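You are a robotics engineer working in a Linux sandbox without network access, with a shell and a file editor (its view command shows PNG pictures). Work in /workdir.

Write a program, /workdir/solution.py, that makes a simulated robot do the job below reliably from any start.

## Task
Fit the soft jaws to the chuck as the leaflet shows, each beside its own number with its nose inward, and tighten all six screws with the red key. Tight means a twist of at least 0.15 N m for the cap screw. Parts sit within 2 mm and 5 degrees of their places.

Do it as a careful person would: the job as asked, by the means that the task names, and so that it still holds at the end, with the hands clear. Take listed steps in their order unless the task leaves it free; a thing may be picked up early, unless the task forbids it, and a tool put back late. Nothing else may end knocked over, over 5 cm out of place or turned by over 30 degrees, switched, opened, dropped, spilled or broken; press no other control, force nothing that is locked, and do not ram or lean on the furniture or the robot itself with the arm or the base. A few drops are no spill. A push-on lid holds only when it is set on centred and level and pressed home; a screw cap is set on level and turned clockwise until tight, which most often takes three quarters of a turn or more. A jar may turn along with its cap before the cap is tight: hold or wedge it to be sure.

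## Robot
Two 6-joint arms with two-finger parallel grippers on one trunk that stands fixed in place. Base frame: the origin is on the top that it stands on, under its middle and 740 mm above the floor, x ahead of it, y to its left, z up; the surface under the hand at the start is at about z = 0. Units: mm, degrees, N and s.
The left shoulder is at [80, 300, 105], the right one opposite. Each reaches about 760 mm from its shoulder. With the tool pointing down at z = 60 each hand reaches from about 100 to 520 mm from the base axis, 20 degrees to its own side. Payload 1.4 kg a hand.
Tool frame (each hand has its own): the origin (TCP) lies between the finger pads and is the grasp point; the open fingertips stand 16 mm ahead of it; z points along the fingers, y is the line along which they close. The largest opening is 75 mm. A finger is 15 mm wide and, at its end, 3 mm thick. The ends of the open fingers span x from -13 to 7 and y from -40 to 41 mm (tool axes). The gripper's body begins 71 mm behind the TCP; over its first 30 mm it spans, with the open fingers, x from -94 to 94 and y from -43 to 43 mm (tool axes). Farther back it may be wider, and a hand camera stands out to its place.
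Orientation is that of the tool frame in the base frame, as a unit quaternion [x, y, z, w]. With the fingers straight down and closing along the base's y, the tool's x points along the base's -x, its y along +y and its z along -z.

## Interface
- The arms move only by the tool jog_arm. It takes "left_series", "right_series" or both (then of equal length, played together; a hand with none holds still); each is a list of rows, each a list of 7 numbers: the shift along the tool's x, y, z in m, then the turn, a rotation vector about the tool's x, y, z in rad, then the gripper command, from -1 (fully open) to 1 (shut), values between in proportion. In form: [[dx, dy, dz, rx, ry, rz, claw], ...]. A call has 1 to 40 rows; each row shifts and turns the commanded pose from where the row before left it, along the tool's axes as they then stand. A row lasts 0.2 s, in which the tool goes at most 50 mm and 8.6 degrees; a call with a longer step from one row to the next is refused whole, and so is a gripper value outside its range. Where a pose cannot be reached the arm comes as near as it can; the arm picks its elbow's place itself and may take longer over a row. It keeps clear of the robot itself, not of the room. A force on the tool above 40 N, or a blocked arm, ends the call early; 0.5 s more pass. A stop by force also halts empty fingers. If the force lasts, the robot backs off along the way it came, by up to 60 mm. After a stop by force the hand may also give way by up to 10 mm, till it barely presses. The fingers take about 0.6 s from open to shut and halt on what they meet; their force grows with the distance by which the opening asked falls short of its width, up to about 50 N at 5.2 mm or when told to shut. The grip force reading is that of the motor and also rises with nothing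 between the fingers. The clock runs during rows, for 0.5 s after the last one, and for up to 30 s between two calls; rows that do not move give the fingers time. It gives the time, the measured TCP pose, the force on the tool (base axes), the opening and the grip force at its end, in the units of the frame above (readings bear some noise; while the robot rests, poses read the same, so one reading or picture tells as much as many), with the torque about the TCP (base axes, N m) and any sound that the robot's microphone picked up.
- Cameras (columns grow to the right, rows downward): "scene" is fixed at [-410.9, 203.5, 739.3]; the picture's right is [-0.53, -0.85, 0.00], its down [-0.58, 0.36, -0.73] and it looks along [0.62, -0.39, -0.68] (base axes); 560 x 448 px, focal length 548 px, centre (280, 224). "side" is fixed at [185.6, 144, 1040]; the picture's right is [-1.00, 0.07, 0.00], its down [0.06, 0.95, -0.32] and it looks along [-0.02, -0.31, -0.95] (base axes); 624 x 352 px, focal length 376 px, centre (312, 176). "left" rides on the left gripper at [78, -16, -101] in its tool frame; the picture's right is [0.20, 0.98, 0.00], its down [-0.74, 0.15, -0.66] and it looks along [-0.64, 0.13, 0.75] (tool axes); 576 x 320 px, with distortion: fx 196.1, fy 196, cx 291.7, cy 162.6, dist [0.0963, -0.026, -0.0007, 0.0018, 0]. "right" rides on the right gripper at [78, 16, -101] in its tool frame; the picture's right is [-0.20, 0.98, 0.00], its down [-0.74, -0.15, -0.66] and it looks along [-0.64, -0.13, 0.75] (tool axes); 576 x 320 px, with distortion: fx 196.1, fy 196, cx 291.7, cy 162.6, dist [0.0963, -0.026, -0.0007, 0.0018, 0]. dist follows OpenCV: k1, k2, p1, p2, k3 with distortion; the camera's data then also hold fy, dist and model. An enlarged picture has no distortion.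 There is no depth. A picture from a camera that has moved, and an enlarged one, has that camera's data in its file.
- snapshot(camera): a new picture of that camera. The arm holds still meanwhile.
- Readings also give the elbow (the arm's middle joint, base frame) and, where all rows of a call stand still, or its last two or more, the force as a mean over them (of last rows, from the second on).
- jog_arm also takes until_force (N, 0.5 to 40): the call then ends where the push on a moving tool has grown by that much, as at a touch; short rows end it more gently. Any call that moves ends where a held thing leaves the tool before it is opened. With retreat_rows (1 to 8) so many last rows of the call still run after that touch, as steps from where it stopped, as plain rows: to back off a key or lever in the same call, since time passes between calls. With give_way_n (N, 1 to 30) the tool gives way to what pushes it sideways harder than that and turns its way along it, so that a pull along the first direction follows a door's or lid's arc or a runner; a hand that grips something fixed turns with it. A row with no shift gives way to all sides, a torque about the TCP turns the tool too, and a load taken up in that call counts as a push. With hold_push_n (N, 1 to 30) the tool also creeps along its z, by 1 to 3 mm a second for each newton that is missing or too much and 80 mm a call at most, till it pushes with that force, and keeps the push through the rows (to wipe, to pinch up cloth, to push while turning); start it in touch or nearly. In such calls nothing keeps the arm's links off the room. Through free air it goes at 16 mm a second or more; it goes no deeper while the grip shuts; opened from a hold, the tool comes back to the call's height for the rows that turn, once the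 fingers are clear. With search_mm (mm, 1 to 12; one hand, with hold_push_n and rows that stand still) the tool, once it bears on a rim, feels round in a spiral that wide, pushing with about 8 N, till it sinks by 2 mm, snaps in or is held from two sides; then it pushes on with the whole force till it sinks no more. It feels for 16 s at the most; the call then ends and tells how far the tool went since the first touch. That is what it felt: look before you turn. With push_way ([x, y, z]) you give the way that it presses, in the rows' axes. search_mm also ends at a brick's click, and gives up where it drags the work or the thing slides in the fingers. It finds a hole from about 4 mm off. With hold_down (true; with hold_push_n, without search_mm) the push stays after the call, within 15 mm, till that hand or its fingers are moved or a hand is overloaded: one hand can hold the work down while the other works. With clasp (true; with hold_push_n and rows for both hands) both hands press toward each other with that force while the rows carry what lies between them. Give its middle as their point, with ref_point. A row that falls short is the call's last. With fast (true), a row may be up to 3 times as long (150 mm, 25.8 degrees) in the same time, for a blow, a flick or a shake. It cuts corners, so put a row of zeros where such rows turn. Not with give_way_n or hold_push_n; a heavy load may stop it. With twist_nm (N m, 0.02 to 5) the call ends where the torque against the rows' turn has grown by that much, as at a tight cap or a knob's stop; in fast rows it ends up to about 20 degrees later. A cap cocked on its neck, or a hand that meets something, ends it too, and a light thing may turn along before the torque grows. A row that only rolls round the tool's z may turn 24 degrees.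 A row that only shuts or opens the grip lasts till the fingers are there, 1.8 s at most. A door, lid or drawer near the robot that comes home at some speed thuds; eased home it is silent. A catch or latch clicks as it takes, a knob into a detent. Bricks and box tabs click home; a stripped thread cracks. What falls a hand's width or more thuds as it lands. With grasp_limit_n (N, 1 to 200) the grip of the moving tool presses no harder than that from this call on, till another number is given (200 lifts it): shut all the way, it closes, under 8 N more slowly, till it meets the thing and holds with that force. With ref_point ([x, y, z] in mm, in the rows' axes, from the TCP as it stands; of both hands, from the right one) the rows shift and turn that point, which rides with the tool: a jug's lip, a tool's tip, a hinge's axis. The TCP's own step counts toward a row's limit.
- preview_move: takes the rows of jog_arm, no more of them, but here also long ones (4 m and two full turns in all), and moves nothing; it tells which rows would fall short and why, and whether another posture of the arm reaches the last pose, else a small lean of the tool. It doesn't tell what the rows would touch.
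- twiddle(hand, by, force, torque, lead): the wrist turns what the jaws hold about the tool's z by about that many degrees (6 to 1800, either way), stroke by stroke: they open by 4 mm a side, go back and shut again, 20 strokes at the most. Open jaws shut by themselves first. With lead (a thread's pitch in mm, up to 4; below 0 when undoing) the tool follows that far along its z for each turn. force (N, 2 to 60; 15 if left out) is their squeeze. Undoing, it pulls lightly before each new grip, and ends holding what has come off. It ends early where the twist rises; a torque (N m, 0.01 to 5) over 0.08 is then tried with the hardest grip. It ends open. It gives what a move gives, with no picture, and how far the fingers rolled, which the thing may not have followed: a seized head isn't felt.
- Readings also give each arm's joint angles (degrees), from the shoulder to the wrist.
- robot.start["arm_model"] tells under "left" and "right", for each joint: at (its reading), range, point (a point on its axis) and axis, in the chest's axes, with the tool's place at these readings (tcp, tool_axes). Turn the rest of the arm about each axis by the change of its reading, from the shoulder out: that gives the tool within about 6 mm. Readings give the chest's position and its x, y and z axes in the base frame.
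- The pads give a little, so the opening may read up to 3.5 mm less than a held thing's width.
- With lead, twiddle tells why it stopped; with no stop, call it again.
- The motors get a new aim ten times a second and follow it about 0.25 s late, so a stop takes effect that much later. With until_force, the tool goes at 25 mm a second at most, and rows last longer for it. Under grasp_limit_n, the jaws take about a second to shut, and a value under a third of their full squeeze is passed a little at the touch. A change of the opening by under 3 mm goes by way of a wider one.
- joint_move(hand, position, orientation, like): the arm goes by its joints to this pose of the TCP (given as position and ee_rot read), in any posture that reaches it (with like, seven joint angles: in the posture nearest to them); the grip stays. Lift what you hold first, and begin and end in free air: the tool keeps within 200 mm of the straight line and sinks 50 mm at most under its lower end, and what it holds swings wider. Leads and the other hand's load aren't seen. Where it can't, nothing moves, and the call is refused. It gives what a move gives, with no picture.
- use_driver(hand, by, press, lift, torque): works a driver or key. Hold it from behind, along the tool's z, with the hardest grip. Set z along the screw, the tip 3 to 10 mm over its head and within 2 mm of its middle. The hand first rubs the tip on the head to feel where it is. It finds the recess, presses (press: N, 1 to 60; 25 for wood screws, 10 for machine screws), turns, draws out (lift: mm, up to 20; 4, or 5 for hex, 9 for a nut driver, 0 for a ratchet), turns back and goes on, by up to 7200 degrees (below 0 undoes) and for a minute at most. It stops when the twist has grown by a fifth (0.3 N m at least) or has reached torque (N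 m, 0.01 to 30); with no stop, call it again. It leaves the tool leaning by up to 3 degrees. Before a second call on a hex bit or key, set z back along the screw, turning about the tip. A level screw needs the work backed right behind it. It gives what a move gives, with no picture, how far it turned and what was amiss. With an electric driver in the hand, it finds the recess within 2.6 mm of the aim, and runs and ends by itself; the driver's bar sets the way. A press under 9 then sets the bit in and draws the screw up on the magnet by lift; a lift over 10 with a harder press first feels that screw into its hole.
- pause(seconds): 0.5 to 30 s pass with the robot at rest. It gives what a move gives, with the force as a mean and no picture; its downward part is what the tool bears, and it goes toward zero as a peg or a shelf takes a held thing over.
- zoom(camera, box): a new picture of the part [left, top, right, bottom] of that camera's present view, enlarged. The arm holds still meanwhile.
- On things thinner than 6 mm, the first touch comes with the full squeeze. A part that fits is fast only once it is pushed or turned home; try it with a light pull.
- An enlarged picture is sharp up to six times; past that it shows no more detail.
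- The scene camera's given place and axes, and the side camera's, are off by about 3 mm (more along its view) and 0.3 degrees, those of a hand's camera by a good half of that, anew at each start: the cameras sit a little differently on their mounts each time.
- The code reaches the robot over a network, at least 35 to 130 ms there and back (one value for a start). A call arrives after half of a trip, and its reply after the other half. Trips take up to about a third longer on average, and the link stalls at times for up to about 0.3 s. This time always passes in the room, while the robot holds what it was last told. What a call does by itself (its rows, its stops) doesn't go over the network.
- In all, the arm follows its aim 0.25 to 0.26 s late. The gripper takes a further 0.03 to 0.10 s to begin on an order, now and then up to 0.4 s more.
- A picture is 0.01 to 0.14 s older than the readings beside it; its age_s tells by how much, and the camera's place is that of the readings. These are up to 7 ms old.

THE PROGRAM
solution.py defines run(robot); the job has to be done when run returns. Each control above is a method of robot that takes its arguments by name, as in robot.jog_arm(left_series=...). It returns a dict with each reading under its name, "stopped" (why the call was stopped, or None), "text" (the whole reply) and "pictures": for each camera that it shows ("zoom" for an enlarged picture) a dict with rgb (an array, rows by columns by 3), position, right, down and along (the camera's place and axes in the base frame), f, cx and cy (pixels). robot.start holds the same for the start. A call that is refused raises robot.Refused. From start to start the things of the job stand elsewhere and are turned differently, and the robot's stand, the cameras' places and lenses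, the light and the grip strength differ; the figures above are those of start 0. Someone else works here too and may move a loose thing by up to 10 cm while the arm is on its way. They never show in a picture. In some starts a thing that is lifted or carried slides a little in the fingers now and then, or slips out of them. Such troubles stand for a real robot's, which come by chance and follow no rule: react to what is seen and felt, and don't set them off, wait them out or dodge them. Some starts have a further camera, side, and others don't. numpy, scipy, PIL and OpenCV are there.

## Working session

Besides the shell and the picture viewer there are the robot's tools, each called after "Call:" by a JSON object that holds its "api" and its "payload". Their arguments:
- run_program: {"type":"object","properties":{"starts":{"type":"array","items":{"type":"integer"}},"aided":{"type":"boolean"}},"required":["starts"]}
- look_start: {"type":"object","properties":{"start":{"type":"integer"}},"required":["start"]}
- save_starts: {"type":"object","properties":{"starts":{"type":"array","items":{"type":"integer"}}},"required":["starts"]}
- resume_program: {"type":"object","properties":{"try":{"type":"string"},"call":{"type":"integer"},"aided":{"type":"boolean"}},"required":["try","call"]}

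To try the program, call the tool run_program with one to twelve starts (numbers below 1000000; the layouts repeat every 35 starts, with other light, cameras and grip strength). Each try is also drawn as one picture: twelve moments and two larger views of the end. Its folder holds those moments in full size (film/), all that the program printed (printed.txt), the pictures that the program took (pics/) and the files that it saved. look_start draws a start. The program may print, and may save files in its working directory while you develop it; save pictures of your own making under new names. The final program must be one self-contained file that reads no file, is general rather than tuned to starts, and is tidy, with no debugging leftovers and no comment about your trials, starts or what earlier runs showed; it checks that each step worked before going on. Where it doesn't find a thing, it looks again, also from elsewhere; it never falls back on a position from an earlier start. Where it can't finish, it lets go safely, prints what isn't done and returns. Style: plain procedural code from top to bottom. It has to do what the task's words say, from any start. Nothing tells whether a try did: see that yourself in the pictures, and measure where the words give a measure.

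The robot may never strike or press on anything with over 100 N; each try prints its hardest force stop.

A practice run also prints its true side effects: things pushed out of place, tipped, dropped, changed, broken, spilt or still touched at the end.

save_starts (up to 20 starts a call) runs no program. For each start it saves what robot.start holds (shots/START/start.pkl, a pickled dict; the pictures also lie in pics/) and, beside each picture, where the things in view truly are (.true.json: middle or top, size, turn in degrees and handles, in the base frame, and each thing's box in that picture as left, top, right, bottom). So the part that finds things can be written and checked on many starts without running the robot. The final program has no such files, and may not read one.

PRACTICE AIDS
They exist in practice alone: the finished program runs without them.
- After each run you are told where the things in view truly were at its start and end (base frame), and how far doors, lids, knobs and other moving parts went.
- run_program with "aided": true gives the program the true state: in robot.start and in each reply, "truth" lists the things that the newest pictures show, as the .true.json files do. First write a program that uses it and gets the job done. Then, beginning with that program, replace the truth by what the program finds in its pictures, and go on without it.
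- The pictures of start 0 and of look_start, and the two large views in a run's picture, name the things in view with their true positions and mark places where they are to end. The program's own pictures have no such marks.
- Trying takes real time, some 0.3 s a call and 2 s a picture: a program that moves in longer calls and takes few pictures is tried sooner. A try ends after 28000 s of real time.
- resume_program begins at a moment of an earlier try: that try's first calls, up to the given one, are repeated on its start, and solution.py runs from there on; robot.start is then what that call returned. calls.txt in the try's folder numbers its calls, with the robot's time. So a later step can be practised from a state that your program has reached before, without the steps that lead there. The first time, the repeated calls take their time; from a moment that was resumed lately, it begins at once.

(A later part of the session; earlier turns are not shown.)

```bash
cd /workdir; cat dev/m3.py dev/m4.py
```

```text
from m2 import *

# ---------------------------------------------------------------- the things of the job
# Each thing has an outline for the cameras and solids (frame, half sides, corner radius) for the planner.

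CHUCK_TOP, SEAT, HOLE = 55.5, 6.5, 13.
SCREW, SHANK, KEY = 35., 27., 110.
PLATE, BLOCK = 6., 20.
BLOCK_HOLES = np.c_[tuple(grid((-45, 0, 45), (-25, 25), (BLOCK,)))]
RED, TAN = HUES[0], (.8, .2, -1)


def solid(middle, half, radius=0., R=np.eye(3)):
    return frame(middle, R), np.array(half, float), radius


def post(radius, low, high):
    return solid((0, 0, (low + high) / 2), (radius, radius, (high - low) / 2), radius)


def rod(a, b, radius):
    way = unit(b - a)
    side = unit(np.cross(way, [.3, .9, .1]))
    return solid((a + b) / 2, (radius, radius, np.linalg.norm(b - a) / 2 + radius / 2), radius, np.c_[side, np.cross(way, side), way])


def make_chuck(pose):
    rows, solids = [], [post(82.5, -CHUCK_TOP, 0), solid((0, 0, PLATE / 2 - CHUCK_TOP), (95, 95, PLATE / 2))]
    for k in range(3):
        rows += [patch(polar(62, 30 + 120 * k), (10, 0, 0), (0, 9, 0), HUES[k]), ring(polar(58, 78 + 120 * k), 7.5, DARK),
                 ring((0, 0, -.8), 82.5, ANY, 14, 120 * k + 14, 120 * k + 106)]
        rows += [ring(polar(r, 120 * k, 8), 3.45, DARK, 10) for r in (42, 68)]
        solids.append(solid(polar(55, 120 * k, 4), (28, 13, 4), 0, spin(2, 120 * k * DEG)))
    return Bag(kind="chuck", pose=pose, outline=np.vstack(rows), solids=solids)


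def seat_of(chuck, k):
    return chuck.pose @ flat(*polar(55, 120 * k, SEAT), 120 * k + 180)


def make_jaw(k, pose):
    """Its origin lies under the middle between the holes; x points to the nose."""
    rows = [ring((x, 0, 30), 8, ANY, 16) for x in (-HOLE, HOLE)]
    rows += [patch((0, 0, 30), (4.8, 0, 0), (0, 9.9, 0), HUES[k]), patch((3.4, 0, 30), (29.6, 0, 0), (0, 13.1, 0), ANY, 8, (1, 2, 3)),
             patch((-26.1, 0, 17.3), (0, -12, 0), (0, 0, 11.8), HUES[k]), segment((43, -5, 24.5), (43, 5, 24.5), (1, 0, 0), ANY, 3, UP)]
    for s in (-1, 1):
        rows += [patch((0, s * 13.1, 16.5), (-s * 9, 0, 0), (0, 0, 8.9), HUES[k], 5),
                 segment((-26, s * 13.1, .6), (25, s * 13.1, .6), -UP, ANY, 6, (0, s, 0)),
                 segment((-26.1, s * 13.1, 4), (-26.1, s * 13.1, 30), (-1, 0, 0), ANY, 5, (0, s, 0)),
                 segment((33, s * 13.1, 24.5), (43, s * 5, 24.5), (.6, s * .8, 0), ANY, 4, UP),
                 segment((33, s * 13.1, 4), (43, s * 5, 4), -UP, ANY, 4, (.6, s * .8, 0))]
    return Bag(kind="jaw", number=k, pose=pose, placed=False, outline=np.vstack(rows), solids=[solid((3.5, 0, 15), (29.5, 13, 15)), solid((34, 0, 14.5), (9, 9, 10.5), 5)])


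def screw_outline(sunk, eye):
    """A screw with its tip at the origin, of which the lowest part may be out of sight."""
    if sunk > SHANK:
        return drum(eye, 6.42, sunk, SCREW, DARK, 5, (0, 1), .15)
    shank = drum(eye, 3.93, sunk, SHANK, DARK, 14, (sunk == 0, 0), .45)
    head = drum(eye, 6.42, SHANK, SCREW, DARK, 5, (1, 1), .15)
    return np.vstack([unless_overlapped(shank, eye, in_drum(7, SHANK - .5, SCREW)), unless_overlapped(head, eye, in_drum(4.5, 0, SHANK - 1))])


def make_screw(pose, sunk=0.):
    return Bag(kind="screw", pose=pose, sunk=sunk, placed=False, tries=0, berth=-4 * (pose[2, 2] < .5),
               outline=partial(screw_outline, sunk), solids=[post(4, 0, SHANK), post(6.5, SHANK, SCREW)])


def key_outline(sunk, eye):
    """The key with its tip at the origin and its handle along x. Drawn out, it shows only the near end of its handle."""
    middle, half = np.array([0, 0, KEY - 9.7]), np.array([40, 8.8, 9.7])

    def in_handle(P):
        return (np.abs(P - middle) < half).all(-1)
    handle = unless_overlapped(rounded_box(eye, middle, half, 4.8, RED, (14, 6, 6)), eye, in_drum(7.5, 79.5, 90))
    return np.vstack([handle if sunk else handle[handle[:, 0] < -18],
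                      unless_overlapped(drum(eye, 7, 79.5, 90, RED, 5, (1, 0), .3), eye, in_handle),
                      unless_overlapped(barrel(eye, 3.3, sunk, 79, ANY, 24), eye, lambda P: in_handle(P) | in_drum(7.5, 79.5, 92)(P))])


def make_key(pose, sunk=0.):
    return Bag(kind="key", pose=pose, outline=partial(key_outline, sunk), solids=[post(3.5, 0, 80), post(7, 80, 92), solid((0, 0, KEY - 10), (40, 9, 10))])


def make_holder(key):
    return Bag(kind="holder", pose=key.pose @ frame(-10 * UP), solids=[solid((0, 0, 22), (24, 24, 23))])


def make_block(pose):
    """The wooden block with six holes for screws."""
    rows = [patch((0, 0, BLOCK), (68.5, 0, 0), (0, 49.5, 0), TAN, 12)] + [ring(hole, 4.2, DARK, 8) for hole in BLOCK_HOLES]
    return Bag(kind="block", pose=pose, outline=np.vstack(rows), solids=[solid((0, 0, BLOCK / 2), (70, 50, BLOCK / 2))])


def make_leaflet(pose, berth):
    """A folded card that stands like a roof; its ridge runs along x."""
    return Bag(kind="leaflet", pose=pose, berth=berth, solids=[solid((0, s * 38, 130), (218, 10, 143), 0, spin(0, s * 20 * DEG)) for s in (-1, 1)])


def make_wall(chuck, leaflet):
    """The chuck's plate lies square on the bench, whose wall is behind the leaflet."""
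    yaw = yaw_of(leaflet.pose) + wrap(yaw_of(chuck.pose) - yaw_of(leaflet.pose), 90)
    return Bag(kind="wall", pose=flat(*chuck.pose[:2, 3], 0, yaw), solids=[solid((0, 540, 400), (1200, 100, 400))])


def corners(thing, pose=None):
    """Points whose hull holds the thing."""
    points = []
    for T, half, radius in thing.solids:
        a, z = grid(np.arange(22.5, 360, 45) * DEG, (-half[2], half[2]))
        out = np.c_[np.cos(a), np.sin(a)]
        points.append(apply(T, np.c_[np.sign(out) * (half[:2] - radius) + 1.08 * radius * out, z]))
    return apply(thing.pose if pose is None else pose, np.vstack(points))


def middle_of(thing):
    points = corners(thing, np.eye(4))
    return apply(thing.pose, (points.min(0) + points.max(0)) / 2)


def cover_thing(picture, thing, margin=2.):
    for part in thing.solids:
        cover(picture, corners(Bag(pose=thing.pose, solids=[part])), margin * picture.f / 150)


def view(arm, points, pad=8, hide=()):
    """An enlarged picture of these points, with the hand, its load and the given things masked."""
    picture = prepare(look(arm, points, pad), arm.mount)
    for thing in hide:
        cover_thing(picture, thing)
    return picture


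def outline_points(thing):
    return apply(thing.pose, thing.outline[:, :3]) if thing.kind == "chuck" else corners(thing)


# ---------------------------------------------------------------- calibration
# The joints read a few degrees off. Sightings of one fixed thing from many sides tell by how much.

def note_sighting(arm, picture, found):
    seen = inverse(picture.pose) @ found.pose
    tool = inverse(arm.mount @ seen)
    lever = np.block([[tool[:3, :3], np.cross(tool[:3, 3], tool[:3, :3].T).T], [np.zeros((3, 3)), tool[:3, :3]]])
    scatter = 2 * np.linalg.inv(found.information) + lever @ np.diag([.4 ** 2] * 3 + [(.15 * DEG) ** 2] * 3) @ lever.T
    arm.samples.append((picture.q, seen, np.linalg.inv(np.linalg.cholesky(scatter))))


def calibrate(arm, thing, height):
    q, seen, whiten = (np.array(a) for a in zip(*arm.samples))
    x, y = thing.pose[:2, 3]
    guess = flat(x, y, height, yaw_of(thing.pose))
    spread = np.array([.3, 1, 1.5, 3, 3, 3, .01, .3, .3, .7, .7, .01, 2, 2, 2, .3, .3, .3, 50, 50, 5, 20])

    def misses(v, lenience):
        arm.bias, arm.sag = v[:6] * DEG, v[6:12] * DEG
        arm.mount = arm.stated_mount @ nudge(np.r_[v[12:15], v[15:18] * DEG])
        thing.pose, arm.lift = guess @ flat(v[18], v[19], 0, v[21]), v[20]
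        D = inverse(true_pose(arm, q) @ arm.mount @ seen) @ thing.pose
        e = np.einsum("nij,nj->ni", whiten, np.c_[D[:, :3, 3], turn_of(D[:, :3, :3])])
        size = np.linalg.norm(e, axis=1, keepdims=True)
        return np.r_[(e / np.sqrt(1 + lenience * size ** 2)).ravel(), v / spread]
    v = np.zeros(len(spread))
    for lenience in (0, 1 / 36):
        v = least_squares(misses, v, x_scale=spread, max_nfev=20, args=(lenience,)).x
    misses(v, lenience)
from m3 import *

# ---------------------------------------------------------------- keeping clear


def hand_beads(arm, gap):
    """Balls (x, y, z, radius) that fill the hand, in the tool's frame."""
    beads = []
    for z, back in ((15.5, -6), (11, -12), (6, -18), (0, -25), (-8, -35), (-17, -47), (-27, -60), (-38, -92)):
        r = 1.5 + (15.5 - z) * .16
        beads += [(x, s * (gap / 2 + r), z, r) for s in (-1, 1) for x in np.linspace(back + r, 6.5 - r, 3 + (back < -20) + (back < -50))]
    wide = max(43, gap / 2 + 24) - 15
    beads += [(x, y, -61, 17) for x, y in zip(*grid(np.linspace(-82, -7, 4), np.linspace(-wide, wide, 4)))]
    beads += [(-44, 0, z, 36) for z in (-100, -135, -170)]
    eye = arm.stated_mount[:3, 3]
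    return np.array(beads + [(*(eye + [7, 0, -4]), 24), (45, eye[1], -112, 16), (12, eye[1] / 2, -112, 18)])


def thing_beads(thing, pose):
    beads = []
    for T, half, _ in thing.solids:
        axis, r = np.argmax(half), np.sort(half)[1]
        along = np.linspace(r - half[axis], half[axis] - r, int(half[axis] / max(r, 5)) + 2)
        beads.append(np.c_[apply(pose @ T, along[:, None] * np.eye(3)[axis]), np.full(len(along), r)])
    return np.vstack(beads)


def distance(points, things):
    """From each point to the nearest of these things, up to 100 mm."""
    flat_points = points.reshape(-1, 3)
    nearest = np.full(len(flat_points), 100.)
    for thing in things:
        hull = corners(thing)
        near = np.nonzero(((flat_points > hull.min(0) - 100) & (flat_points < hull.max(0) + 100)).all(1))[0]
        for T, half, radius in thing.solids:
            p = np.abs(apply(inverse(thing.pose @ T), flat_points[near])) - half
            a, b = p[:, 0] + radius, p[:, 1] + radius
            side = np.hypot(np.maximum(a, 0), np.maximum(b, 0)) + np.minimum(np.maximum(a, b), 0) - radius
            d = np.hypot(np.maximum(side, 0), np.maximum(p[:, 2], 0)) + np.minimum(np.maximum(side, p[:, 2]), 0)
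            nearest[near] = np.minimum(nearest[near], d - getattr(thing, "berth", 0))
    return nearest.reshape(points.shape[:-1])


def arm_beads(arm, q):
    """Balls along the links behind the hand, in the room."""
    T, shoulder, elbow, hinge, wrist, _ = forward(arm, q + arm.bias, True)
    places = [wrist, hinge] + [hinge + (elbow - hinge) * k / 4 for k in range(1, 5)] + [(elbow + shoulder) / 2]
    return np.stack(places, -2), np.array([42, 45, 40, 40, 40, 48, 45])


def arm_as_thing(arm):
    T, shoulder, elbow, hinge, wrist, _ = forward(arm, arm.q + arm.bias, True)
    hand = (T @ frame((0, 0, -90)), np.array([100., 65, 108]), 0.)
    return Bag(kind="arm", pose=np.eye(4), berth=32, solids=[rod(np.r_[arm.base, 0], shoulder, 62), rod(shoulder, elbow, 45), rod(elbow, hinge, 45), rod(hinge, wrist, 45), hand])


def make_mast():
    """The post that leans back between the arms, with the room that the robot keeps round it."""
    foot, lean = np.array([8., 0, 60]), np.array([-188., 0, 420])
    return Bag(kind="mast", pose=np.eye(4), berth=5, solids=[solid((-6, 0, 30), (57, 57, 30), 57), rod(foot, foot + lean, 28), rod(foot + .55 * lean, foot + lean, 70)])


def clearance(arm, q, gap=None, skip=(), load=True, floor=0.):
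    """Room in mm between the arm at each of these joint readings and everything known."""
    q = np.atleast_2d(q)
    beads = hand_beads(arm, arm.gap if gap is None else gap)
    if arm.held and load:
        beads = np.vstack([beads, thing_beads(arm.held, arm.grip)])
    links, radii = arm_beads(arm, q)
    points = np.concatenate([apply(true_pose(arm, q), beads[:, :3]), links], 1)
    things = [t for t in arm.things if t is not arm.held and not any(t is s for s in skip)] + [arm_as_thing(arm.other)]
    own = np.hypot(np.linalg.norm(points[..., :2] - arm.base, axis=-1), np.maximum(points[..., 2] - 85, 0)) - 92
    own[:, len(beads):] = 200
    free = (np.minimum(np.minimum(distance(points, things), points[..., 2] - floor), own) - np.r_[beads[:, 3], radii]).min(1)
    return np.min([free] + [span(q, blocked) - 4 for blocked in arm.blocked], 0)


def rate(arm, poses, gap=None, skip=(), load=True, floor=0.):
    """For each pose, the degrees to the joints' limits and the room around the arm (-99: out of reach)."""
    q = joints_for(arm, poses)
    spare = np.where(np.linalg.norm((true_pose(arm, q) - poses)[:, :3, 3], axis=1) < 1, room(q), -99)
    free = np.full(len(q), -99.)
    if (spare > 0).any():
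        free[spare > 0] = clearance(arm, q[spare > 0], gap, skip, load, floor)
    return spare, free


def span(a, b):
    return np.abs((a - b) * [2.5, 2.5, 2, 1.2, 1, .8]).max(-1) / DEG


def way_is_free(arm, a, b, margin, ends):
    """Near its ends a way need not be roomier than they are."""
    n = int(span(a, b) / 4) + 2
    s = np.linspace(0, 1, n + 1)[1:-1]
    need = np.minimum(margin, np.minimum(ends[0] - 2 + .2 * s * span(a, b), ends[1] - 2 + .2 * (1 - s) * span(a, b)))
    return (clearance(arm, a + s[:, None] * (b - a), floor=arm.floor) >= need).all()


def route(arm, goal, margin=22):
    """Joint aims that lead from here to the goal without touching anything."""
    ends = np.array([arm.q, goal])
    free = clearance(arm, ends, floor=arm.floor)
    if way_is_free(arm, arm.q, goal, margin, free):
        return [goal]
    rng, T = arm.dice, true_pose(arm, ends)
    raised = np.concatenate([frame(rng.normal(0, 12, (40, 3)) + rng.uniform(15, 130, (40, 1)) * UP) @ t for t in T])
    mixed = ends[0] + rng.uniform(-.1, 1.1, (220, 1)) * (ends[1] - ends[0]) + rng.normal(0, [15, 20, 20, 25, 15, 20], (220, 6)) * DEG
    nodes = np.clip(np.vstack([joints_for(arm, raised), mixed - [0, 15 * DEG, 0, 0, 0, 0]]), LOW + DEG, HIGH - DEG)
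    nodes = nodes[clearance(arm, nodes, floor=arm.floor) > margin + 3]
    nodes = nodes[np.argsort(span(nodes, ends[0]) + span(nodes, ends[1]))][:110]
    outward, inward = [], []
    for node in nodes:
        leaves, arrives = (way_is_free(arm, ends[k], node, margin, (free[k], 99)) for k in (0, 1))
        if leaves and arrives:
            return [node, goal]
        for a, b in [(node, b) for b in inward[:6] if leaves] + [(a, node) for a in outward[:6] if arrives]:
            if way_is_free(arm, a, b, margin, (99, 99)):
                return [a, b, goal]
        outward, inward = outward + [node] * int(leaves), inward + [node] * int(arrives)
    if margin > 8:
        return route(arm, goal, margin / 2)
    raise Trouble("no free way for the " + arm.hand + " arm")


# ---------------------------------------------------------------- moving


def eased(start, aims, pace):
    """The way through these aims in steps of about pace degrees that begin and end gently."""
    path = np.array([start] + list(aims))
    along = np.r_[0, np.cumsum(span(path[1:], path[:-1]) + 1e-6)]
    n = int(along[-1] / pace) + 3
    steps = np.minimum(np.minimum(np.arange(1, n + 1), np.arange(n, 0, -1)) / 2.5, 1)
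    at = np.union1d(np.cumsum(steps) / steps.sum() * along[-1] * (1 - 1e-9), along[1:-1])
    return np.stack([np.interp(at, along, path[:, j]) for j in range(6)], 1)


def heed(arm, share):
    """In free air the readings show how far the arm's aim has crept from where it is thought to be."""
    arm.aim = arm.aim + share * (arm.q + arm.way * SLACK - arm.aim)


def travel(arm, T):
    goal = np.clip(joints_for(arm, T), LOW, HIGH)
    for _ in range(4):
        if not play(arm, eased(arm.aim, route(arm, goal), 9 if arm.held else 12)) and span(arm.q, goal) < 10:
            return heed(arm, .7)
        dbg("travel short", (arm.q - goal) / DEG)
        arm.aim = arm.q.copy()
    raise Trouble("the " + arm.hand + " arm is blocked")


def line(arm, A, B, step):
    """Joint readings along the straight way from A to B, about step mm or degrees apart."""
    v = between(A, B)
    n = int(np.ceil(max(np.linalg.norm(v[:3]), np.linalg.norm(v[3:]) / DEG, 1e-3) / step))
    return joints_for(arm, np.array([A @ nudge(v * k / n) for k in range(1, n + 1)]))


def levers(arm, q, point):
    """How a point of the tool moves (mm) and turns (rad) per radian of each joint."""
    T, moved = true_pose(arm, q), true_pose(arm, q + 1e-5 * np.eye(6))
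    return np.c_[apply(moved, np.array([point], float))[:, 0] - apply(T, point), turn_of(moved[:, :3, :3] @ T[:3, :3].T)].T / 1e-5


def pressing(arm, q, point):
    """The change of aim, a millimetre deep, that pushes this point of the tool straight down."""
    rise = levers(arm, q, point)[2]
    return -rise * GIVE / (rise ** 2 @ GIVE)


def with_lead(arm, path):
    """Aims that run ahead of the path by as much as the joints' friction holds them back."""
    aims, way, last = [], arm.way, arm.aim - arm.way * SLACK
    for q in path:
        way, last = np.clip(way + (q - last) / (.5 * SLACK), -1, 1), q
        aims.append(np.clip(q + way * SLACK, LOW - DEG, HIGH + DEG))
    return aims, way


def aimed_pose(arm):
    return true_pose(arm, arm.aim - arm.way * SLACK)


def follow(arm, path, **options):
    aims, way = with_lead(arm, path)
    stop = play(arm, aims, **options)
    arm.way = 0 * way if stop else way
    return stop


def glide(arm, T, step=8.):
    if follow(arm, line(arm, aimed_pose(arm), T, step)):
        raise Trouble("the " + arm.hand + " hand is held up")


def withdraw(arm):
    """Raise the hand out of the reach of what lies on the table."""
    T = true_pose(arm)
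    path = line(arm, T, shifted(T, np.clip(130 - T[2, 3], 0, 50) * UP), 8)
    if room(path[0]) > -1:
        follow(arm, path[room(path) > -1])


def settle(arm, T, point=(0, 0, 0), within=.8, tries=5):
    """Shake the joints free of their friction until this point of the tool rests where T puts it."""
    goal = joints_for(arm, T)
    for k in range(tries):
        play(arm, [goal + a * SLACK for a in (1.8, -1.6, 1.3, -1.1, .9, -.7, 0)])
        arm.way = np.zeros(6)
        miss = apply(true_pose(arm), point) - apply(T, point)
        if np.linalg.norm(miss * [1, 1, .4]) < within:
            break
        heed(arm, .7 if k == 0 else .4)
    return miss


def set_gap(arm, gap, **options):
    arm.claw = float(np.clip(1 - gap / 37.5, -1, 1))
    return play(arm, [arm.aim] * 2, **options)
```

```bash
cd /workdir; cat dev/m5.py dev/m6.py
```

```text
from m4 import *

# ---------------------------------------------------------------- looking round


def wide_view(arm):
    return prepare(look(arm, box=[0, 0, *arm.size]), arm.mount)


def peaks(picture, colour, sigma, least, most=12):
    """Pixels of small patches that stand out in this colour, strongest first."""
    plane = picture.rgb.astype("f4") @ np.array(colour, "f4")
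    if colour is DARK:
        plane = -60 * np.log(15 - plane)
    blob = cv2.GaussianBlur(plane, (0, 0), sigma) - cv2.GaussianBlur(plane, (0, 0), 3 * sigma)
    blob[picture.hidden > 0] = 0
    width = 2 * int(2.5 * sigma) + 1
    v, u = np.nonzero((blob >= cv2.dilate(blob, np.ones((width, width)))) & (blob > least))
    order = np.argsort(-blob[v, u])[:most]
    return np.c_[u, v][order].astype(float)


def spot_chuck(picture):
    """The best place for the chuck that pairs of coloured labels suggest: (score, pose)."""
    chuck, best = make_chuck(np.eye(4)), (0., None)
    labels = [polar(62, 30 + 120 * k) for k in range(3)]
    spots = [at_height(picture, peaks(picture, HUES[k], 2.5, 14, 8), CHUCK_TOP) for k in range(3)]
    for k in range(3):
        known = labels[(k + 1) % 3] - labels[k]
        for a in spots[k]:
            for b in spots[(k + 1) % 3]:
                if abs(np.linalg.norm(b - a) / np.linalg.norm(known) - 1) < .25 and np.linalg.norm(a - picture.pose[:3, 3]) < 520:
                    yaw = (np.arctan2(*(b - a)[1::-1]) - np.arctan2(*known[1::-1])) / DEG
                    T = flat(*(a + b) / 2, yaw) @ frame(-labels[k] - known / 2)
                    found = fit([picture], T, chuck.outline, (20, 20, 20, 4, 4, 6), reaches=(6, 4, 2.5, 2))
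                    if found.count > best[0]:
                        best = found.count, found.pose
    return best


def table_map(pictures, middle, half, step, z=0.):
    """The pictures laid on a level plane: their colours (NaN where unseen) and the plane's points."""
    axis = np.arange(-half, half + 1, step)
    points = np.stack([*np.meshgrid(middle[0] + axis, middle[1] + axis), np.full((len(axis),) * 2, z)], -1)
    layers = []
    for picture in pictures:
        X = apply(inverse(picture.pose), points)
        layers.append(np.where(in_sight(picture, X)[..., None], sample(blurred(picture, 1.), pixels(picture, X)), np.nan))
    return np.array(layers), points


def spot_leaflet(pictures, chuck):
    """The card stands behind the chuck and faces the robot. Its foot is a long straight border between the table and white paper."""
    layers, points = table_map(pictures, chuck.pose[:2, 3], 480, 4.)
    white, n = layers.min(-1), len(points)
    seen = np.isfinite(white)
    white = (np.nansum(white, 0) / np.maximum(seen.sum(0), 1)).astype("f4")
    planes = np.dstack([white, seen.any(0).astype("f4")])
    best = (0., None)
    for yaw in np.arctan2(*chuck.pose[1::-1, 3]) / DEG + np.arange(-160, 21, 2):
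        M = cv2.getRotationMatrix2D(((n - 1) / 2,) * 2, yaw, 1)
        turned = cv2.warpAffine(planes, M, (n, n))

        def mean(width, dx, dy):
            box = np.roll(cv2.blur(turned, (width, 4)), (-dy, -dx), (0, 1))
            return box[..., 0] / np.maximum(box[..., 1], .01), box[..., 1]
        (paper, a), (table, b) = mean(105, 0, 3), mean(105, 0, -2)
        score = (paper - table) * np.minimum(np.minimum(a, b) / .7, 1)
        for side in (-1, 1):
            (inner, a), (outer, b) = mean(5, side * 49, 3), mean(5, side * 57, 3)
            score += .2 * (inner - outer) * np.minimum(a, b)
        score[:n // 2 + 20] = score[n // 2 + 90:] = score[:, :n // 2 - 75] = score[:, n // 2 + 75:] = 0
        v, u = np.unravel_index(np.argmax(score), score.shape)
        if score[v, u] > best[0]:
            best = score[v, u], flat(*chuck.pose[:2, 3], 0, yaw) @ frame((4 * (u - (n - 1) / 2), 4 * (v - (n - 1) / 2) + 96, 0))
    return best


def lookout(arm, heading, radius=180., roll=0.):
    return frame(np.r_[arm.base, 0] + polar(radius, heading, 195.), facing(heading, radius / 9 - 12) @ spin(2, roll * DEG))


def bearing_of(arm, point):
    return np.arctan2(point[1] - arm.base[1], point[0] - arm.base[0]) / DEG


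def of_kind(arm, *kinds):
    return [t for t in arm.things if t.kind in kinds]


def locate(picture, thing, poses, reach, spread, level=True):
    """Search for the thing within reach (mm) of these poses, then fit it. spread as for fit."""
    scale = picture.f / np.linalg.norm(poses[0][:3, 3] - picture.pose[:3, 3])
    score, T = slide(picture, poses, thing.outline, reach * scale, level or None)
    coarse = max(4., reach * scale / 6)
    found = fit([picture], T, thing.outline, spread, reaches=(coarse, (coarse + 3) / 2, 3, 2.5, 2.5))
    found.score = score
    return found


def viewpoints(arm, point, spot, yaws, tilts, leans, margin):
    """Free poses from which the point lies at that spot of the tool's frame, with their joint readings."""
    yaw, tilt, lean = grid(bearing_of(arm, point) + np.array(yaws), tilts, leans)
    R = facing(yaw, tilt, lean)
    poses = frame(point - R @ np.array(spot, float), R)
    spare, free = rate(arm, poses, floor=arm.floor)
    poses = poses[(spare > 3) & (free > margin)]
    return poses, joints_for(arm, poses)


def spread_out(arm, poses, q, count):
    """That many of the poses, as unlike as can be, in an order that keeps the way short."""
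    chosen = [np.argmin(span(q, arm.q))]
    while len(chosen) < min(count, len(q)):
        chosen.append(np.argmax(np.min([np.linalg.norm((q - q[k]) * [1, 1.5, 1.5, 1, 1.2, .7], axis=1) for k in chosen], 0)))
    here, order = arm.q, []
    while chosen:
        order.append(chosen.pop(np.argmin(span(q[chosen], here))))
        here = q[order[-1]]
    return poses[order]


def sight(arm, thing, reach, hide=()):
    """Look at a thing that stands about where it is thought to be. Returns the picture and the fit."""
    picture = view(arm, outline_points(thing), 4 + reach, hide)
    return picture, locate(picture, thing, [thing.pose], reach, (reach, reach, reach, 4, 4, 5), False)


def calibrate_on(arm, thing, height, spot, count):
    point = apply(thing.pose, (0, 0, 0 if thing.kind == "chuck" else 20))
    poses, q = viewpoints(arm, point, spot, range(-105, 106, 15), (-10, 0, 10, 20, 30, 40, 50), (-25, -12, 0, 12, 25), 12)
    if len(poses) == 0:
        raise Trouble("no place to look at the " + thing.kind + " from")
    for T in spread_out(arm, poses, q, count):
        travel(arm, T)
        picture, found = sight(arm, thing, 14)
        dbg("cal", round(found.share, 2), found.count, between(thing.pose, found.pose)[:3], arm.q / DEG)
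        if found.share > .55 and found.count > 70:
            note_sighting(arm, picture, found)
            calibrate(arm, thing, height)
    dbg("calibrated", len(arm.samples), arm.bias / DEG, arm.sag / DEG, between(arm.stated_mount, arm.mount) / [1, 1, 1, DEG, DEG, DEG], thing.pose[:3, 3], yaw_of(thing.pose))


def find_chuck(arm):
    """Sweep the table with the hand's camera; find the chuck and the leaflet, and calibrate on the chuck."""
    here, pictures, chuck = true_pose(arm), [], None
    bearing, radius = bearing_of(arm, here[:3, 3]), np.linalg.norm(here[:2, 3] - arm.base)
    raised = frame(np.r_[arm.base, 0] + polar(radius - 15, bearing, max(here[2, 3], 150)), facing(bearing, 10))
    play(arm, eased(arm.aim, np.clip(joints_for(arm, np.array([raised, lookout(arm, bearing)])), LOW, HIGH), 12))
    for heading in (-45, -15, 10, 35, 60, 85):
        play(arm, eased(arm.aim, [joints_for(arm, lookout(arm, heading))], 12))
        pictures.append(wide_view(arm))
        count, T = spot_chuck(pictures[-1])
        if count > 130:
            chuck = make_chuck(T)
            picture, found = sight(arm, chuck, 5)
            note_sighting(arm, picture, found)
    if chuck is None:
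        raise Trouble("the chuck isn't found")
    calibrate(arm, chuck, CHUCK_TOP)
    leaflet = make_leaflet(np.eye(4), 25)
    arm.things += [chuck, leaflet]
    for berth in (25, 8):
        for picture in pictures:
            picture.pose = true_pose(arm, picture.q) @ arm.mount
        leaflet.pose, leaflet.berth = spot_leaflet(pictures, chuck)[1], berth
        dbg("leaflet", leaflet.pose[:2, 3], yaw_of(leaflet.pose))
        if berth == 25:
            calibrate_on(arm, chuck, CHUCK_TOP, (25, 0, 105), 9)
    arm.things.append(make_wall(chuck, leaflet))
    return chuck


def park(arm):
    """Fold the arm, then swing it away to its own side."""
    side, folded = 1 if arm.hand == "left" else -1, lookout(arm, arm.q[0] / DEG, 170)
    if side * arm.q[0] < 60 * DEG and rate(arm, folded[None], floor=arm.floor)[1][0] > 5:
        travel(arm, folded)
        play(arm, eased(arm.aim, route(arm, joints_for(arm, lookout(arm, side * 85, 170))), 12))
    travel(arm, lookout(arm, side * 100, 230))


def behind(picture, points, things):
    """Which of these points are hidden by the things."""
    eye = picture.pose[:3, 3]
    return distance(points[:, None] + np.linspace(0, 1, 80)[:, None] * (eye - points[:, None]), things).min(1) < 0


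def suspects(arm, picture, spots, height, far, screens):
    """The points at this height which these pixels show, unless too far off or behind things of those kinds."""
    points = at_height(picture, spots, height)
    points = points[np.linalg.norm(points - picture.pose[:3, 3], axis=1) < far]
    return points[~behind(picture, points, of_kind(arm, "mast", "leaflet", *screens))]


def box_about(point, half, low=0, high=0):
    return point + np.c_[tuple(grid((-half, half), (-half, half), (low, high)))]


def hue_number(colour):
    """Which of the three label colours this is most like."""
    tint = colour - colour.mean(-1, keepdims=True)
    return np.argmax(tint @ unit(np.array([[1, -.42, -.58], [.55, .4, -.95], [-1, .1, .9]])).T, -1)


def spot_jaw(arm, picture, k):
    """Enlarge each patch of this jaw's colour until one proves to be the jaw."""
    spots = peaks(picture, HUES[k], 2., 9, 14)
    spots = spots[hue_number(blurred(picture, 1.)[spots[:, 1].astype(int), spots[:, 0].astype(int)]) == k]
    for point in suspects(arm, picture, spots, 22, 560, ("chuck", "block", "key", "holder", "jaw"))[:3]:
        close, jaw = view(arm, box_about(point, 55), 2), make_jaw(k, np.eye(4))
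        found = locate(close, jaw, [flat(*point[:2], 0, yaw) for yaw in range(0, 360, 12)], 26, (20, 20, 10, 3, 3, 10))
        label = sample(blurred(close, 1.), project(close, apply(found.pose, np.c_[tuple(grid((-3, 3), (-8, 8), (30,)))]))[None])
        dbg("jaw?", k, point, round(found.score, 2), round(found.share, 2), found.count, found.pose[:3, 3], round(yaw_of(found.pose)))
        if found.share > .62 and found.count > 45 and hue_number(label[0].mean(0)) == k:
            jaw.pose = flat(*at_height(close, project(close, apply(found.pose, 24 * UP)), 24)[:2], 0, yaw_of(found.pose))
            return arm.things.append(jaw)


def spot_jaws(arm, picture):
    for k in {0, 1, 2} - {jaw.number for jaw in of_kind(arm, "jaw")}:
        spot_jaw(arm, picture, k)
    return len(of_kind(arm, "jaw")) == 3


def spot_key(arm, picture):
    """Enlarge each red patch until one proves to be the key's handle, standing in its holder."""
    for point in suspects(arm, picture, peaks(picture, RED, 4., 8, 8), KEY, 750, ("chuck", "jaw"))[:3]:
        close, key, bearing = view(arm, box_about(point, 50, -80, 15), 2), make_key(np.eye(4), 36), bearing_of(arm, point)
        found = locate(close, key, [flat(*point[:2], 10, bearing + yaw) for yaw in range(-84, 90, 12)], 35, (30, 30, 3, 1.5, 1.5, 10))
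        dbg("key?", point, round(found.score, 2), round(found.share, 2), found.count, found.pose[:3, 3], round(yaw_of(found.pose)))
        if found.share > .76 and found.count > 55:
            key.pose = flat(*at_height(close, project(close, apply(found.pose, (0, 0, 90))), 100)[:2], 10, yaw_of(found.pose))
            arm.things[:] = [t for t in arm.things if t.kind != "holder"] + [key, make_holder(key)]
            return True
    return False


def spot_block(arm, picture):
    """Enlarge each wide patch of the colour of wood until one proves to be the block."""
    for point in suspects(arm, picture, peaks(picture, TAN, 11., 12, 4), BLOCK, 600, ("chuck", "jaw", "key", "holder"))[:3]:
        layers, points = table_map([picture], point, 160, 4., BLOCK)
        tan = np.nan_to_num(layers[0] @ TAN, nan=-999)
        regions = cv2.connectedComponents((tan > (tan[38:43, 38:43].max() + np.median(tan[tan > -999])) / 2).astype("u1"))[1]
        wood = points[regions == regions[38:43, 38:43].max()]
        if 4500 < 16 * len(wood) < 24000:
            close, block = view(arm, box_about(wood.mean(0), 90), 2), make_block(np.eye(4))
            found = locate(close, block, [flat(*wood.mean(0)[:2], 0, yaw) for yaw in range(0, 180, 6)], 45, (30, 30, 3, 1, 1, 10))
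            dbg("block?", wood.mean(0), 16 * len(wood), round(found.score, 2), round(found.share, 2), found.count, found.pose[:3, 3], round(yaw_of(found.pose)))
            if found.share > .62 and found.count > 40:
                block.pose = flat(*at_height(close, project(close, apply(found.pose, BLOCK * UP)), BLOCK)[:2], 0, yaw_of(found.pose))
                return arm.things.append(block)


def rests(arm, point):
    """The ways in which a screw can stand, lean or lie about this point."""
    screws, ground = [], [0.]
    for chuck in of_kind(arm, "chuck"):
        out = np.abs(apply(inverse(chuck.pose), point)[:2]).max() - 95
        ground = [0.] * int(out > -12) + [PLATE] * int(out < 12)
    for block in of_kind(arm, "block"):
        local = apply(inverse(block.pose), point)[:2]
        out = np.abs(local) - (70, 50)
        for hole in apply(block.pose, BLOCK_HOLES[np.linalg.norm(BLOCK_HOLES[:, :2] - local, axis=1) < 34]):
            screws.append(make_screw(frame([*(hole + .25 * (point - hole))[:2], PLATE]), BLOCK - PLATE))
        if abs(out.max()) < 28:
            ways = [yaw_of(block.pose) + (180 * (local[k] > 0), 270 - 180 * (local[k] < 0))[k] for k in (0, 1) if abs(out[k]) < 28]
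            screws += [make_screw(flat(*point[:2], 16.5, way + more) @ frame(R=spin(1, 35 * DEG)) @ frame(-17.5 * UP)) for way in ways for more in (-20, 0, 20)]
        ground = ground * int(out.max() > -20) + [BLOCK] * int(out.max() < 5)
    for z in ground:
        screws += [make_screw(frame([*point[:2], z]))] * int(z < BLOCK)
        screws += [make_screw(flat(*point[:2], z + 5.4, yaw) @ frame(R=spin(1, 84 * DEG)) @ frame(-17.5 * UP)) for yaw in range(0, 360, 15)]
    return screws


def screw_view(arm, point, half):
    """An enlarged picture of a screw's place, with the chuck and its jaws masked where they stand in front."""
    picture = view(arm, box_about(point, half, -5, 5), 2, [jaw for jaw in of_kind(arm, "jaw") if jaw.placed and point[2] < CHUCK_TOP])
    if point[2] < CHUCK_TOP:
        cover(picture, apply(of_kind(arm, "chuck")[0].pose, polar(83.5, np.arange(0, 360, 10))))
    return picture


def darkness(picture, screw):
    """How bright the brighter parts of the screw's axis are, against what lies beside it."""
    rows, _, u, normal = lay_outline(picture, screw.pose, screw.outline)
    axis = apply(inverse(picture.pose) @ screw.pose, np.linspace(screw.sunk + 3, SCREW - 3, 12)[:, None] * UP)
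    axis = pixels(picture, axis[in_sight(picture, axis)])
    if len(u) == 0 or len(axis) == 0:
        return 9.
    inside, beside = (sample(blurred(picture, 1.5), p[None])[0].mean(1) for p in (axis, u + 5 * normal))
    return np.percentile(inside, 80) / np.median(beside)


def make_out_screw(arm, pictures, point, reach):
    """The screw, standing, leaning or lying, that best explains these pictures of the point, if any does."""
    lifted = [Bag(**{**vars(p), "rgb": 40 * np.log(25 + p.rgb.astype("f4")), "blurs": {}}) for p in pictures]
    best, screws = (.55, None), rests(arm, point)
    for upright, views in ((True, pictures), (False, lifted)):
        guesses = []
        for screw in [s for s in screws if (s.pose[2, 2] > .99) == upright and best[0] < .85]:
            scores, poses = zip(*[slide(p, [screw.pose], screw.outline, reach * p.f / np.linalg.norm(point - p.pose[:3, 3]), True) for p in views])
            screw.pose = poses[-1]
            guesses.append((np.mean(scores) - .015 * np.linalg.norm((poses[0] - poses[-1])[:3, 3]), screw))
        for score, screw in [guess for guess in sorted(guesses, key=lambda guess: -guess[0]) if guess[0] > .5][:1 if upright else 2]:
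            middle = middle_of(screw)
            poses = [flat(*middle, yaw) @ frame(-middle) @ screw.pose for yaw in ([0] if upright else range(-9, 10, 3))]
            found = locate(views[-1], screw, poses, 3, (1.5, 1.5, 1.5, 1, 1, 1) if upright else (1, 1, 1, 6, 4, 1))
            screw.pose = found.pose
            dbg("screw?", point, "score %.2f share %.2f n %d dark %.2f tilt %.0f sunk %d" % (score, found.share, found.count, darkness(pictures[-1], screw), np.arccos(min(1, screw.pose[2, 2])) / DEG, screw.sunk), middle_of(screw))
            if found.share > best[0] and found.count > 32 - 8 * len(pictures) and darkness(pictures[-1], screw) < 2 * found.share - .85:
                best = found.share, screw
    return best[1]


def stands_apart(picture, point):
    """Whether the dark patch at this point has lighter ground on most sides."""
    scale, image = picture.f / np.linalg.norm(point - picture.pose[:3, 3]), blurred(picture, 1.)
    light = sample(image, (project(picture, point) + polar(np.r_[0, np.full(16, 24 * scale)], 22.5 * np.arange(17))[:, :2])[None])[0].mean(1)
    return (light[1:] > 1.3 * light[0] + 3).sum() > 9


def spot_screws(arm, picture):
    """Enlarge each dark patch of about a screw's size."""
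    for point in suspects(arm, picture, peaks(picture, DARK, 2.2, 12, 40), 20, 520, ("jaw", "key", "holder")):
        known = [Bag(pose=s.pose, solids=s.solids, berth=7) for s in of_kind(arm, "screw")]
        bodies = [Bag(pose=c.pose, solids=c.solids[:1]) for c in of_kind(arm, "chuck")]
        if len(known) < 6 and 90 < np.linalg.norm(point[:2] - arm.base) < 720 and stands_apart(picture, point) and not behind(picture, point[None], known + bodies)[0]:
            screw = make_out_screw(arm, [screw_view(arm, point, 27)], point, 14)
            if screw and distance(middle_of(screw), known) > 0:
                arm.things.append(screw)
    return len(of_kind(arm, "screw")) == 6


def spot_tools(arm, picture):
    spot_jaws(arm, picture)
    if not of_kind(arm, "key"):
        spot_key(arm, picture)
    if not of_kind(arm, "block"):
        spot_block(arm, picture)
    return bool(of_kind(arm, "key") and of_kind(arm, "block"))


def survey(arm, middle, reach, spotter, stops):
    """Look over the table about a point, always from where most that is new shows, till the spotter has all it seeks."""
    off = np.c_[tuple(grid(*[np.arange(-reach, reach, 30)] * 2, (18,)))] + [*arm.dice.uniform(0, 30, 2), 0]
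    points, away = off + [*middle[:2], 0], np.linalg.norm(off, axis=1) / reach
    hidden = (distance(points, arm.things) < 0) | (apply(inverse(of_kind(arm, "leaflet")[0].pose), points)[:, 1] > 60)
    chance = np.maximum(1 - away ** 2, 0) ** 2 * ~hidden
    heading, radius, roll = grid(range(-105, 121, 15) if arm.hand == "right" else range(-130, -39, 15), (170, 240, 310, 380), range(-90, 91, 45))
    poses = lookout(arm, heading + arm.dice.uniform(-5, 5), radius, roll)
    spare, free = rate(arm, poses, floor=arm.floor)
    poses = poses[(spare > 1) & (free > 15)]
    X = apply(inverse(poses @ arm.mount), points)
    blank = prepare(Bag(rgb=np.zeros(arm.size[::-1]), pose=arm.mount, gap=arm.gap, **arm.lens), arm.mount)
    shown, q = in_sight(blank, X) & (np.linalg.norm(X, axis=2) < 460), joints_for(arm, poses)
    for _ in range(min(stops, len(poses))):
        k = np.argmax(shown @ chance / (1 + span(q, arm.q) / 400))
        travel(arm, poses[k])
        picture = wide_view(arm)
        dbg("lookout", arm.hand, poses[k][:3, 3], round(q[k, 5] / DEG), spotter.__name__, "%.1f of %.1f" % (shown[k] @ chance, chance.sum()))
        if spotter(arm, picture):
            return True
        chance[shown[k]] *= np.where(behind(picture, points[shown[k]], arm.things), .6, .12)
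        shown[k] = False
    return False
from m5 import *

# ---------------------------------------------------------------- holding things


def rate_stack(arm, poses, heights, gap, skip, floor=0.):
    """The least joint room and clearance over these heights above the poses."""
    ratings = np.array([rate(arm, shifted(poses, h * UP), gap, skip, False, floor) for h in heights])
    return ratings[:, 0].min(0), ratings[:, 1].min(0)


def merit(spare, free, enough=(12, 10)):
    return np.where((spare > 1.5) & (free > 1), np.minimum(spare / enough[0], 1) + np.minimum(free / enough[1], 1), -9)


def held_pose(arm):
    return true_pose(arm) @ arm.grip


def check_grip(arm, reach, spread, vague=np.zeros(6)):
    """Measure how the thing lies in the hand. Changes within vague (mm, degrees) are left out, and kept as its doubt."""
    thing = arm.held
    thing.pose = held_pose(arm) @ nudge(arm.skew)
    picture = prepare(look(arm, corners(thing), 8), None if thing.kind == "key" else arm.mount)
    found = locate(picture, thing, [thing.pose], reach, spread, False)
    dbg("in hand", round(found.share, 2), found.count, between(thing.pose, found.pose) / D6, "gap", arm.gap)
    if found.share > .55:
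        change, vague = between(thing.pose, found.pose), np.array(vague) * [1, 1, 1, DEG, DEG, DEG]
        thing.doubt = np.clip(change, -vague, vague)
        arm.grip = arm.grip @ nudge(change - thing.doubt)
    return found.share > .55


def check_load(arm):
    """Look at the jaw or screw in the hand; if it isn't where it was, it has slid between the fingers."""
    if arm.held.kind == "jaw":
        return check_grip(arm, 5, (3, 3, 3, 3, 5, 3)) or check_grip(arm, 22, (10, 3, 10, 3, 20, 3))
    return check_grip(arm, 4, (.7, .5, .7, 1, 1.5, 1)) or check_grip(arm, 10, (4, .5, 4, 1, 15, 1))


def close_on(arm, thing, pose, widths):
    """Shut the fingers on a thing that stands at this pose; their opening tells whether they have it."""
    before = arm.gap
    set_gap(arm, 0)
    dbg("grasp", thing.kind, arm.gap, arm.reading[arm.hand + "_grip_force"])
    if not widths[0] < arm.gap < widths[1]:
        set_gap(arm, before)
        glide(arm, shifted(aimed_pose(arm) @ frame((0, 0, -30)), 15 * UP))
        lose(arm, thing, "wasn't caught")
    arm.held, arm.grip, arm.skew, thing.width = thing, inverse(true_pose(arm)) @ pose, np.zeros(6), min(arm.gap, widths[0] + 3)


def let_go(arm, gap):
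    arm.held.pose = held_pose(arm)
    arm.held = None
    set_gap(arm, gap)


def tip_of(arm):
    return held_pose(arm)[:3, 3]


def held_yaw(arm, near):
    return near + wrap(yaw_of(held_pose(arm)) - near)


def station(place, yaw, push=0., lean=(0, 0, 0)):
    """A pose for the held thing, with the millimetres by which to push on it there. lean: where its top leans to, in degrees."""
    return frame(place, turn(np.cross(UP, lean) * DEG) @ spin(2, yaw * DEG)), push


def steer(arm, stations, **options):
    """Bring the held thing through these stations; where the wrist can't bend far enough, it leans a little."""
    poses, pushes = (np.array(a) for a in zip(*stations))
    for _ in range(4):
        path = joints_for(arm, poses @ inverse(arm.grip))
        excess = np.clip(path[:, 3] - HIGH[3] + .1 * DEG * pushes, 0, 3 * DEG)
        poses[:, :3, :3] = spin(2, path[:, 0]) @ spin(1, -.8 * excess) @ spin(2, -path[:, 0]) @ poses[:, :3, :3]
    if room(path).min() < -2.5:
        raise Trouble("the " + arm.held.kind + " can't be brought there")
    return follow(arm, [q + push * pressing(arm, q, arm.grip[:3, 3]) if push else q for q, push in zip(path, pushes)], **options)


def swing(place, start, end, pace, push=0.):
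    return [station(place, yaw, push) for yaw in np.linspace(start, end, int(np.ceil(abs(end - start) / pace + .01)) + 1)[1:]]


def straight(arm, level, yaw, step=4.):
    """Stations straight up or down from where the tip is."""
    tip = tip_of(arm)
    return [station([*tip[:2], z], yaw) for z in np.linspace(tip[2], level, int(abs(level - tip[2]) / step) + 2)[1:]]


def goes_on_down(arm, level, yaw):
    """Whether a tip that is pushed on a hole's mouth at this level has found the way in."""
    tip = tip_of(arm)
    if tip[2] < level - 2.8:
        steer(arm, [station([*tip[:2], level - z], yaw, 6) for z in (2, 4, 6, 7)])
        dbg("   deeper", tip_of(arm)[2] - level)
    return tip_of(arm)[2] < level - 8


def set_down(arm, pose):
    """Stand the held thing on the table."""
    foot, yaw = pose[:3, 3], yaw_of(pose)
    travel(arm, shifted(pose, 35 * UP) @ inverse(arm.grip))
    check_load(arm)
    steer(arm, [station(foot + z * UP, yaw, push) for z, push in ((30, 0), (24, 0), (18, 0), (13, 0), (9, 0), (6, 0), (3, 0), (1, 1), (0, 3), (-1, 5), (-2, 6))])
    dbg("set down", tip_of(arm) - foot)
    steer(arm, [station(tip_of(arm), yaw)])
    let_go(arm, arm.gap + 20)
    glide(arm, shifted(aimed_pose(arm), 45 * UP))
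```

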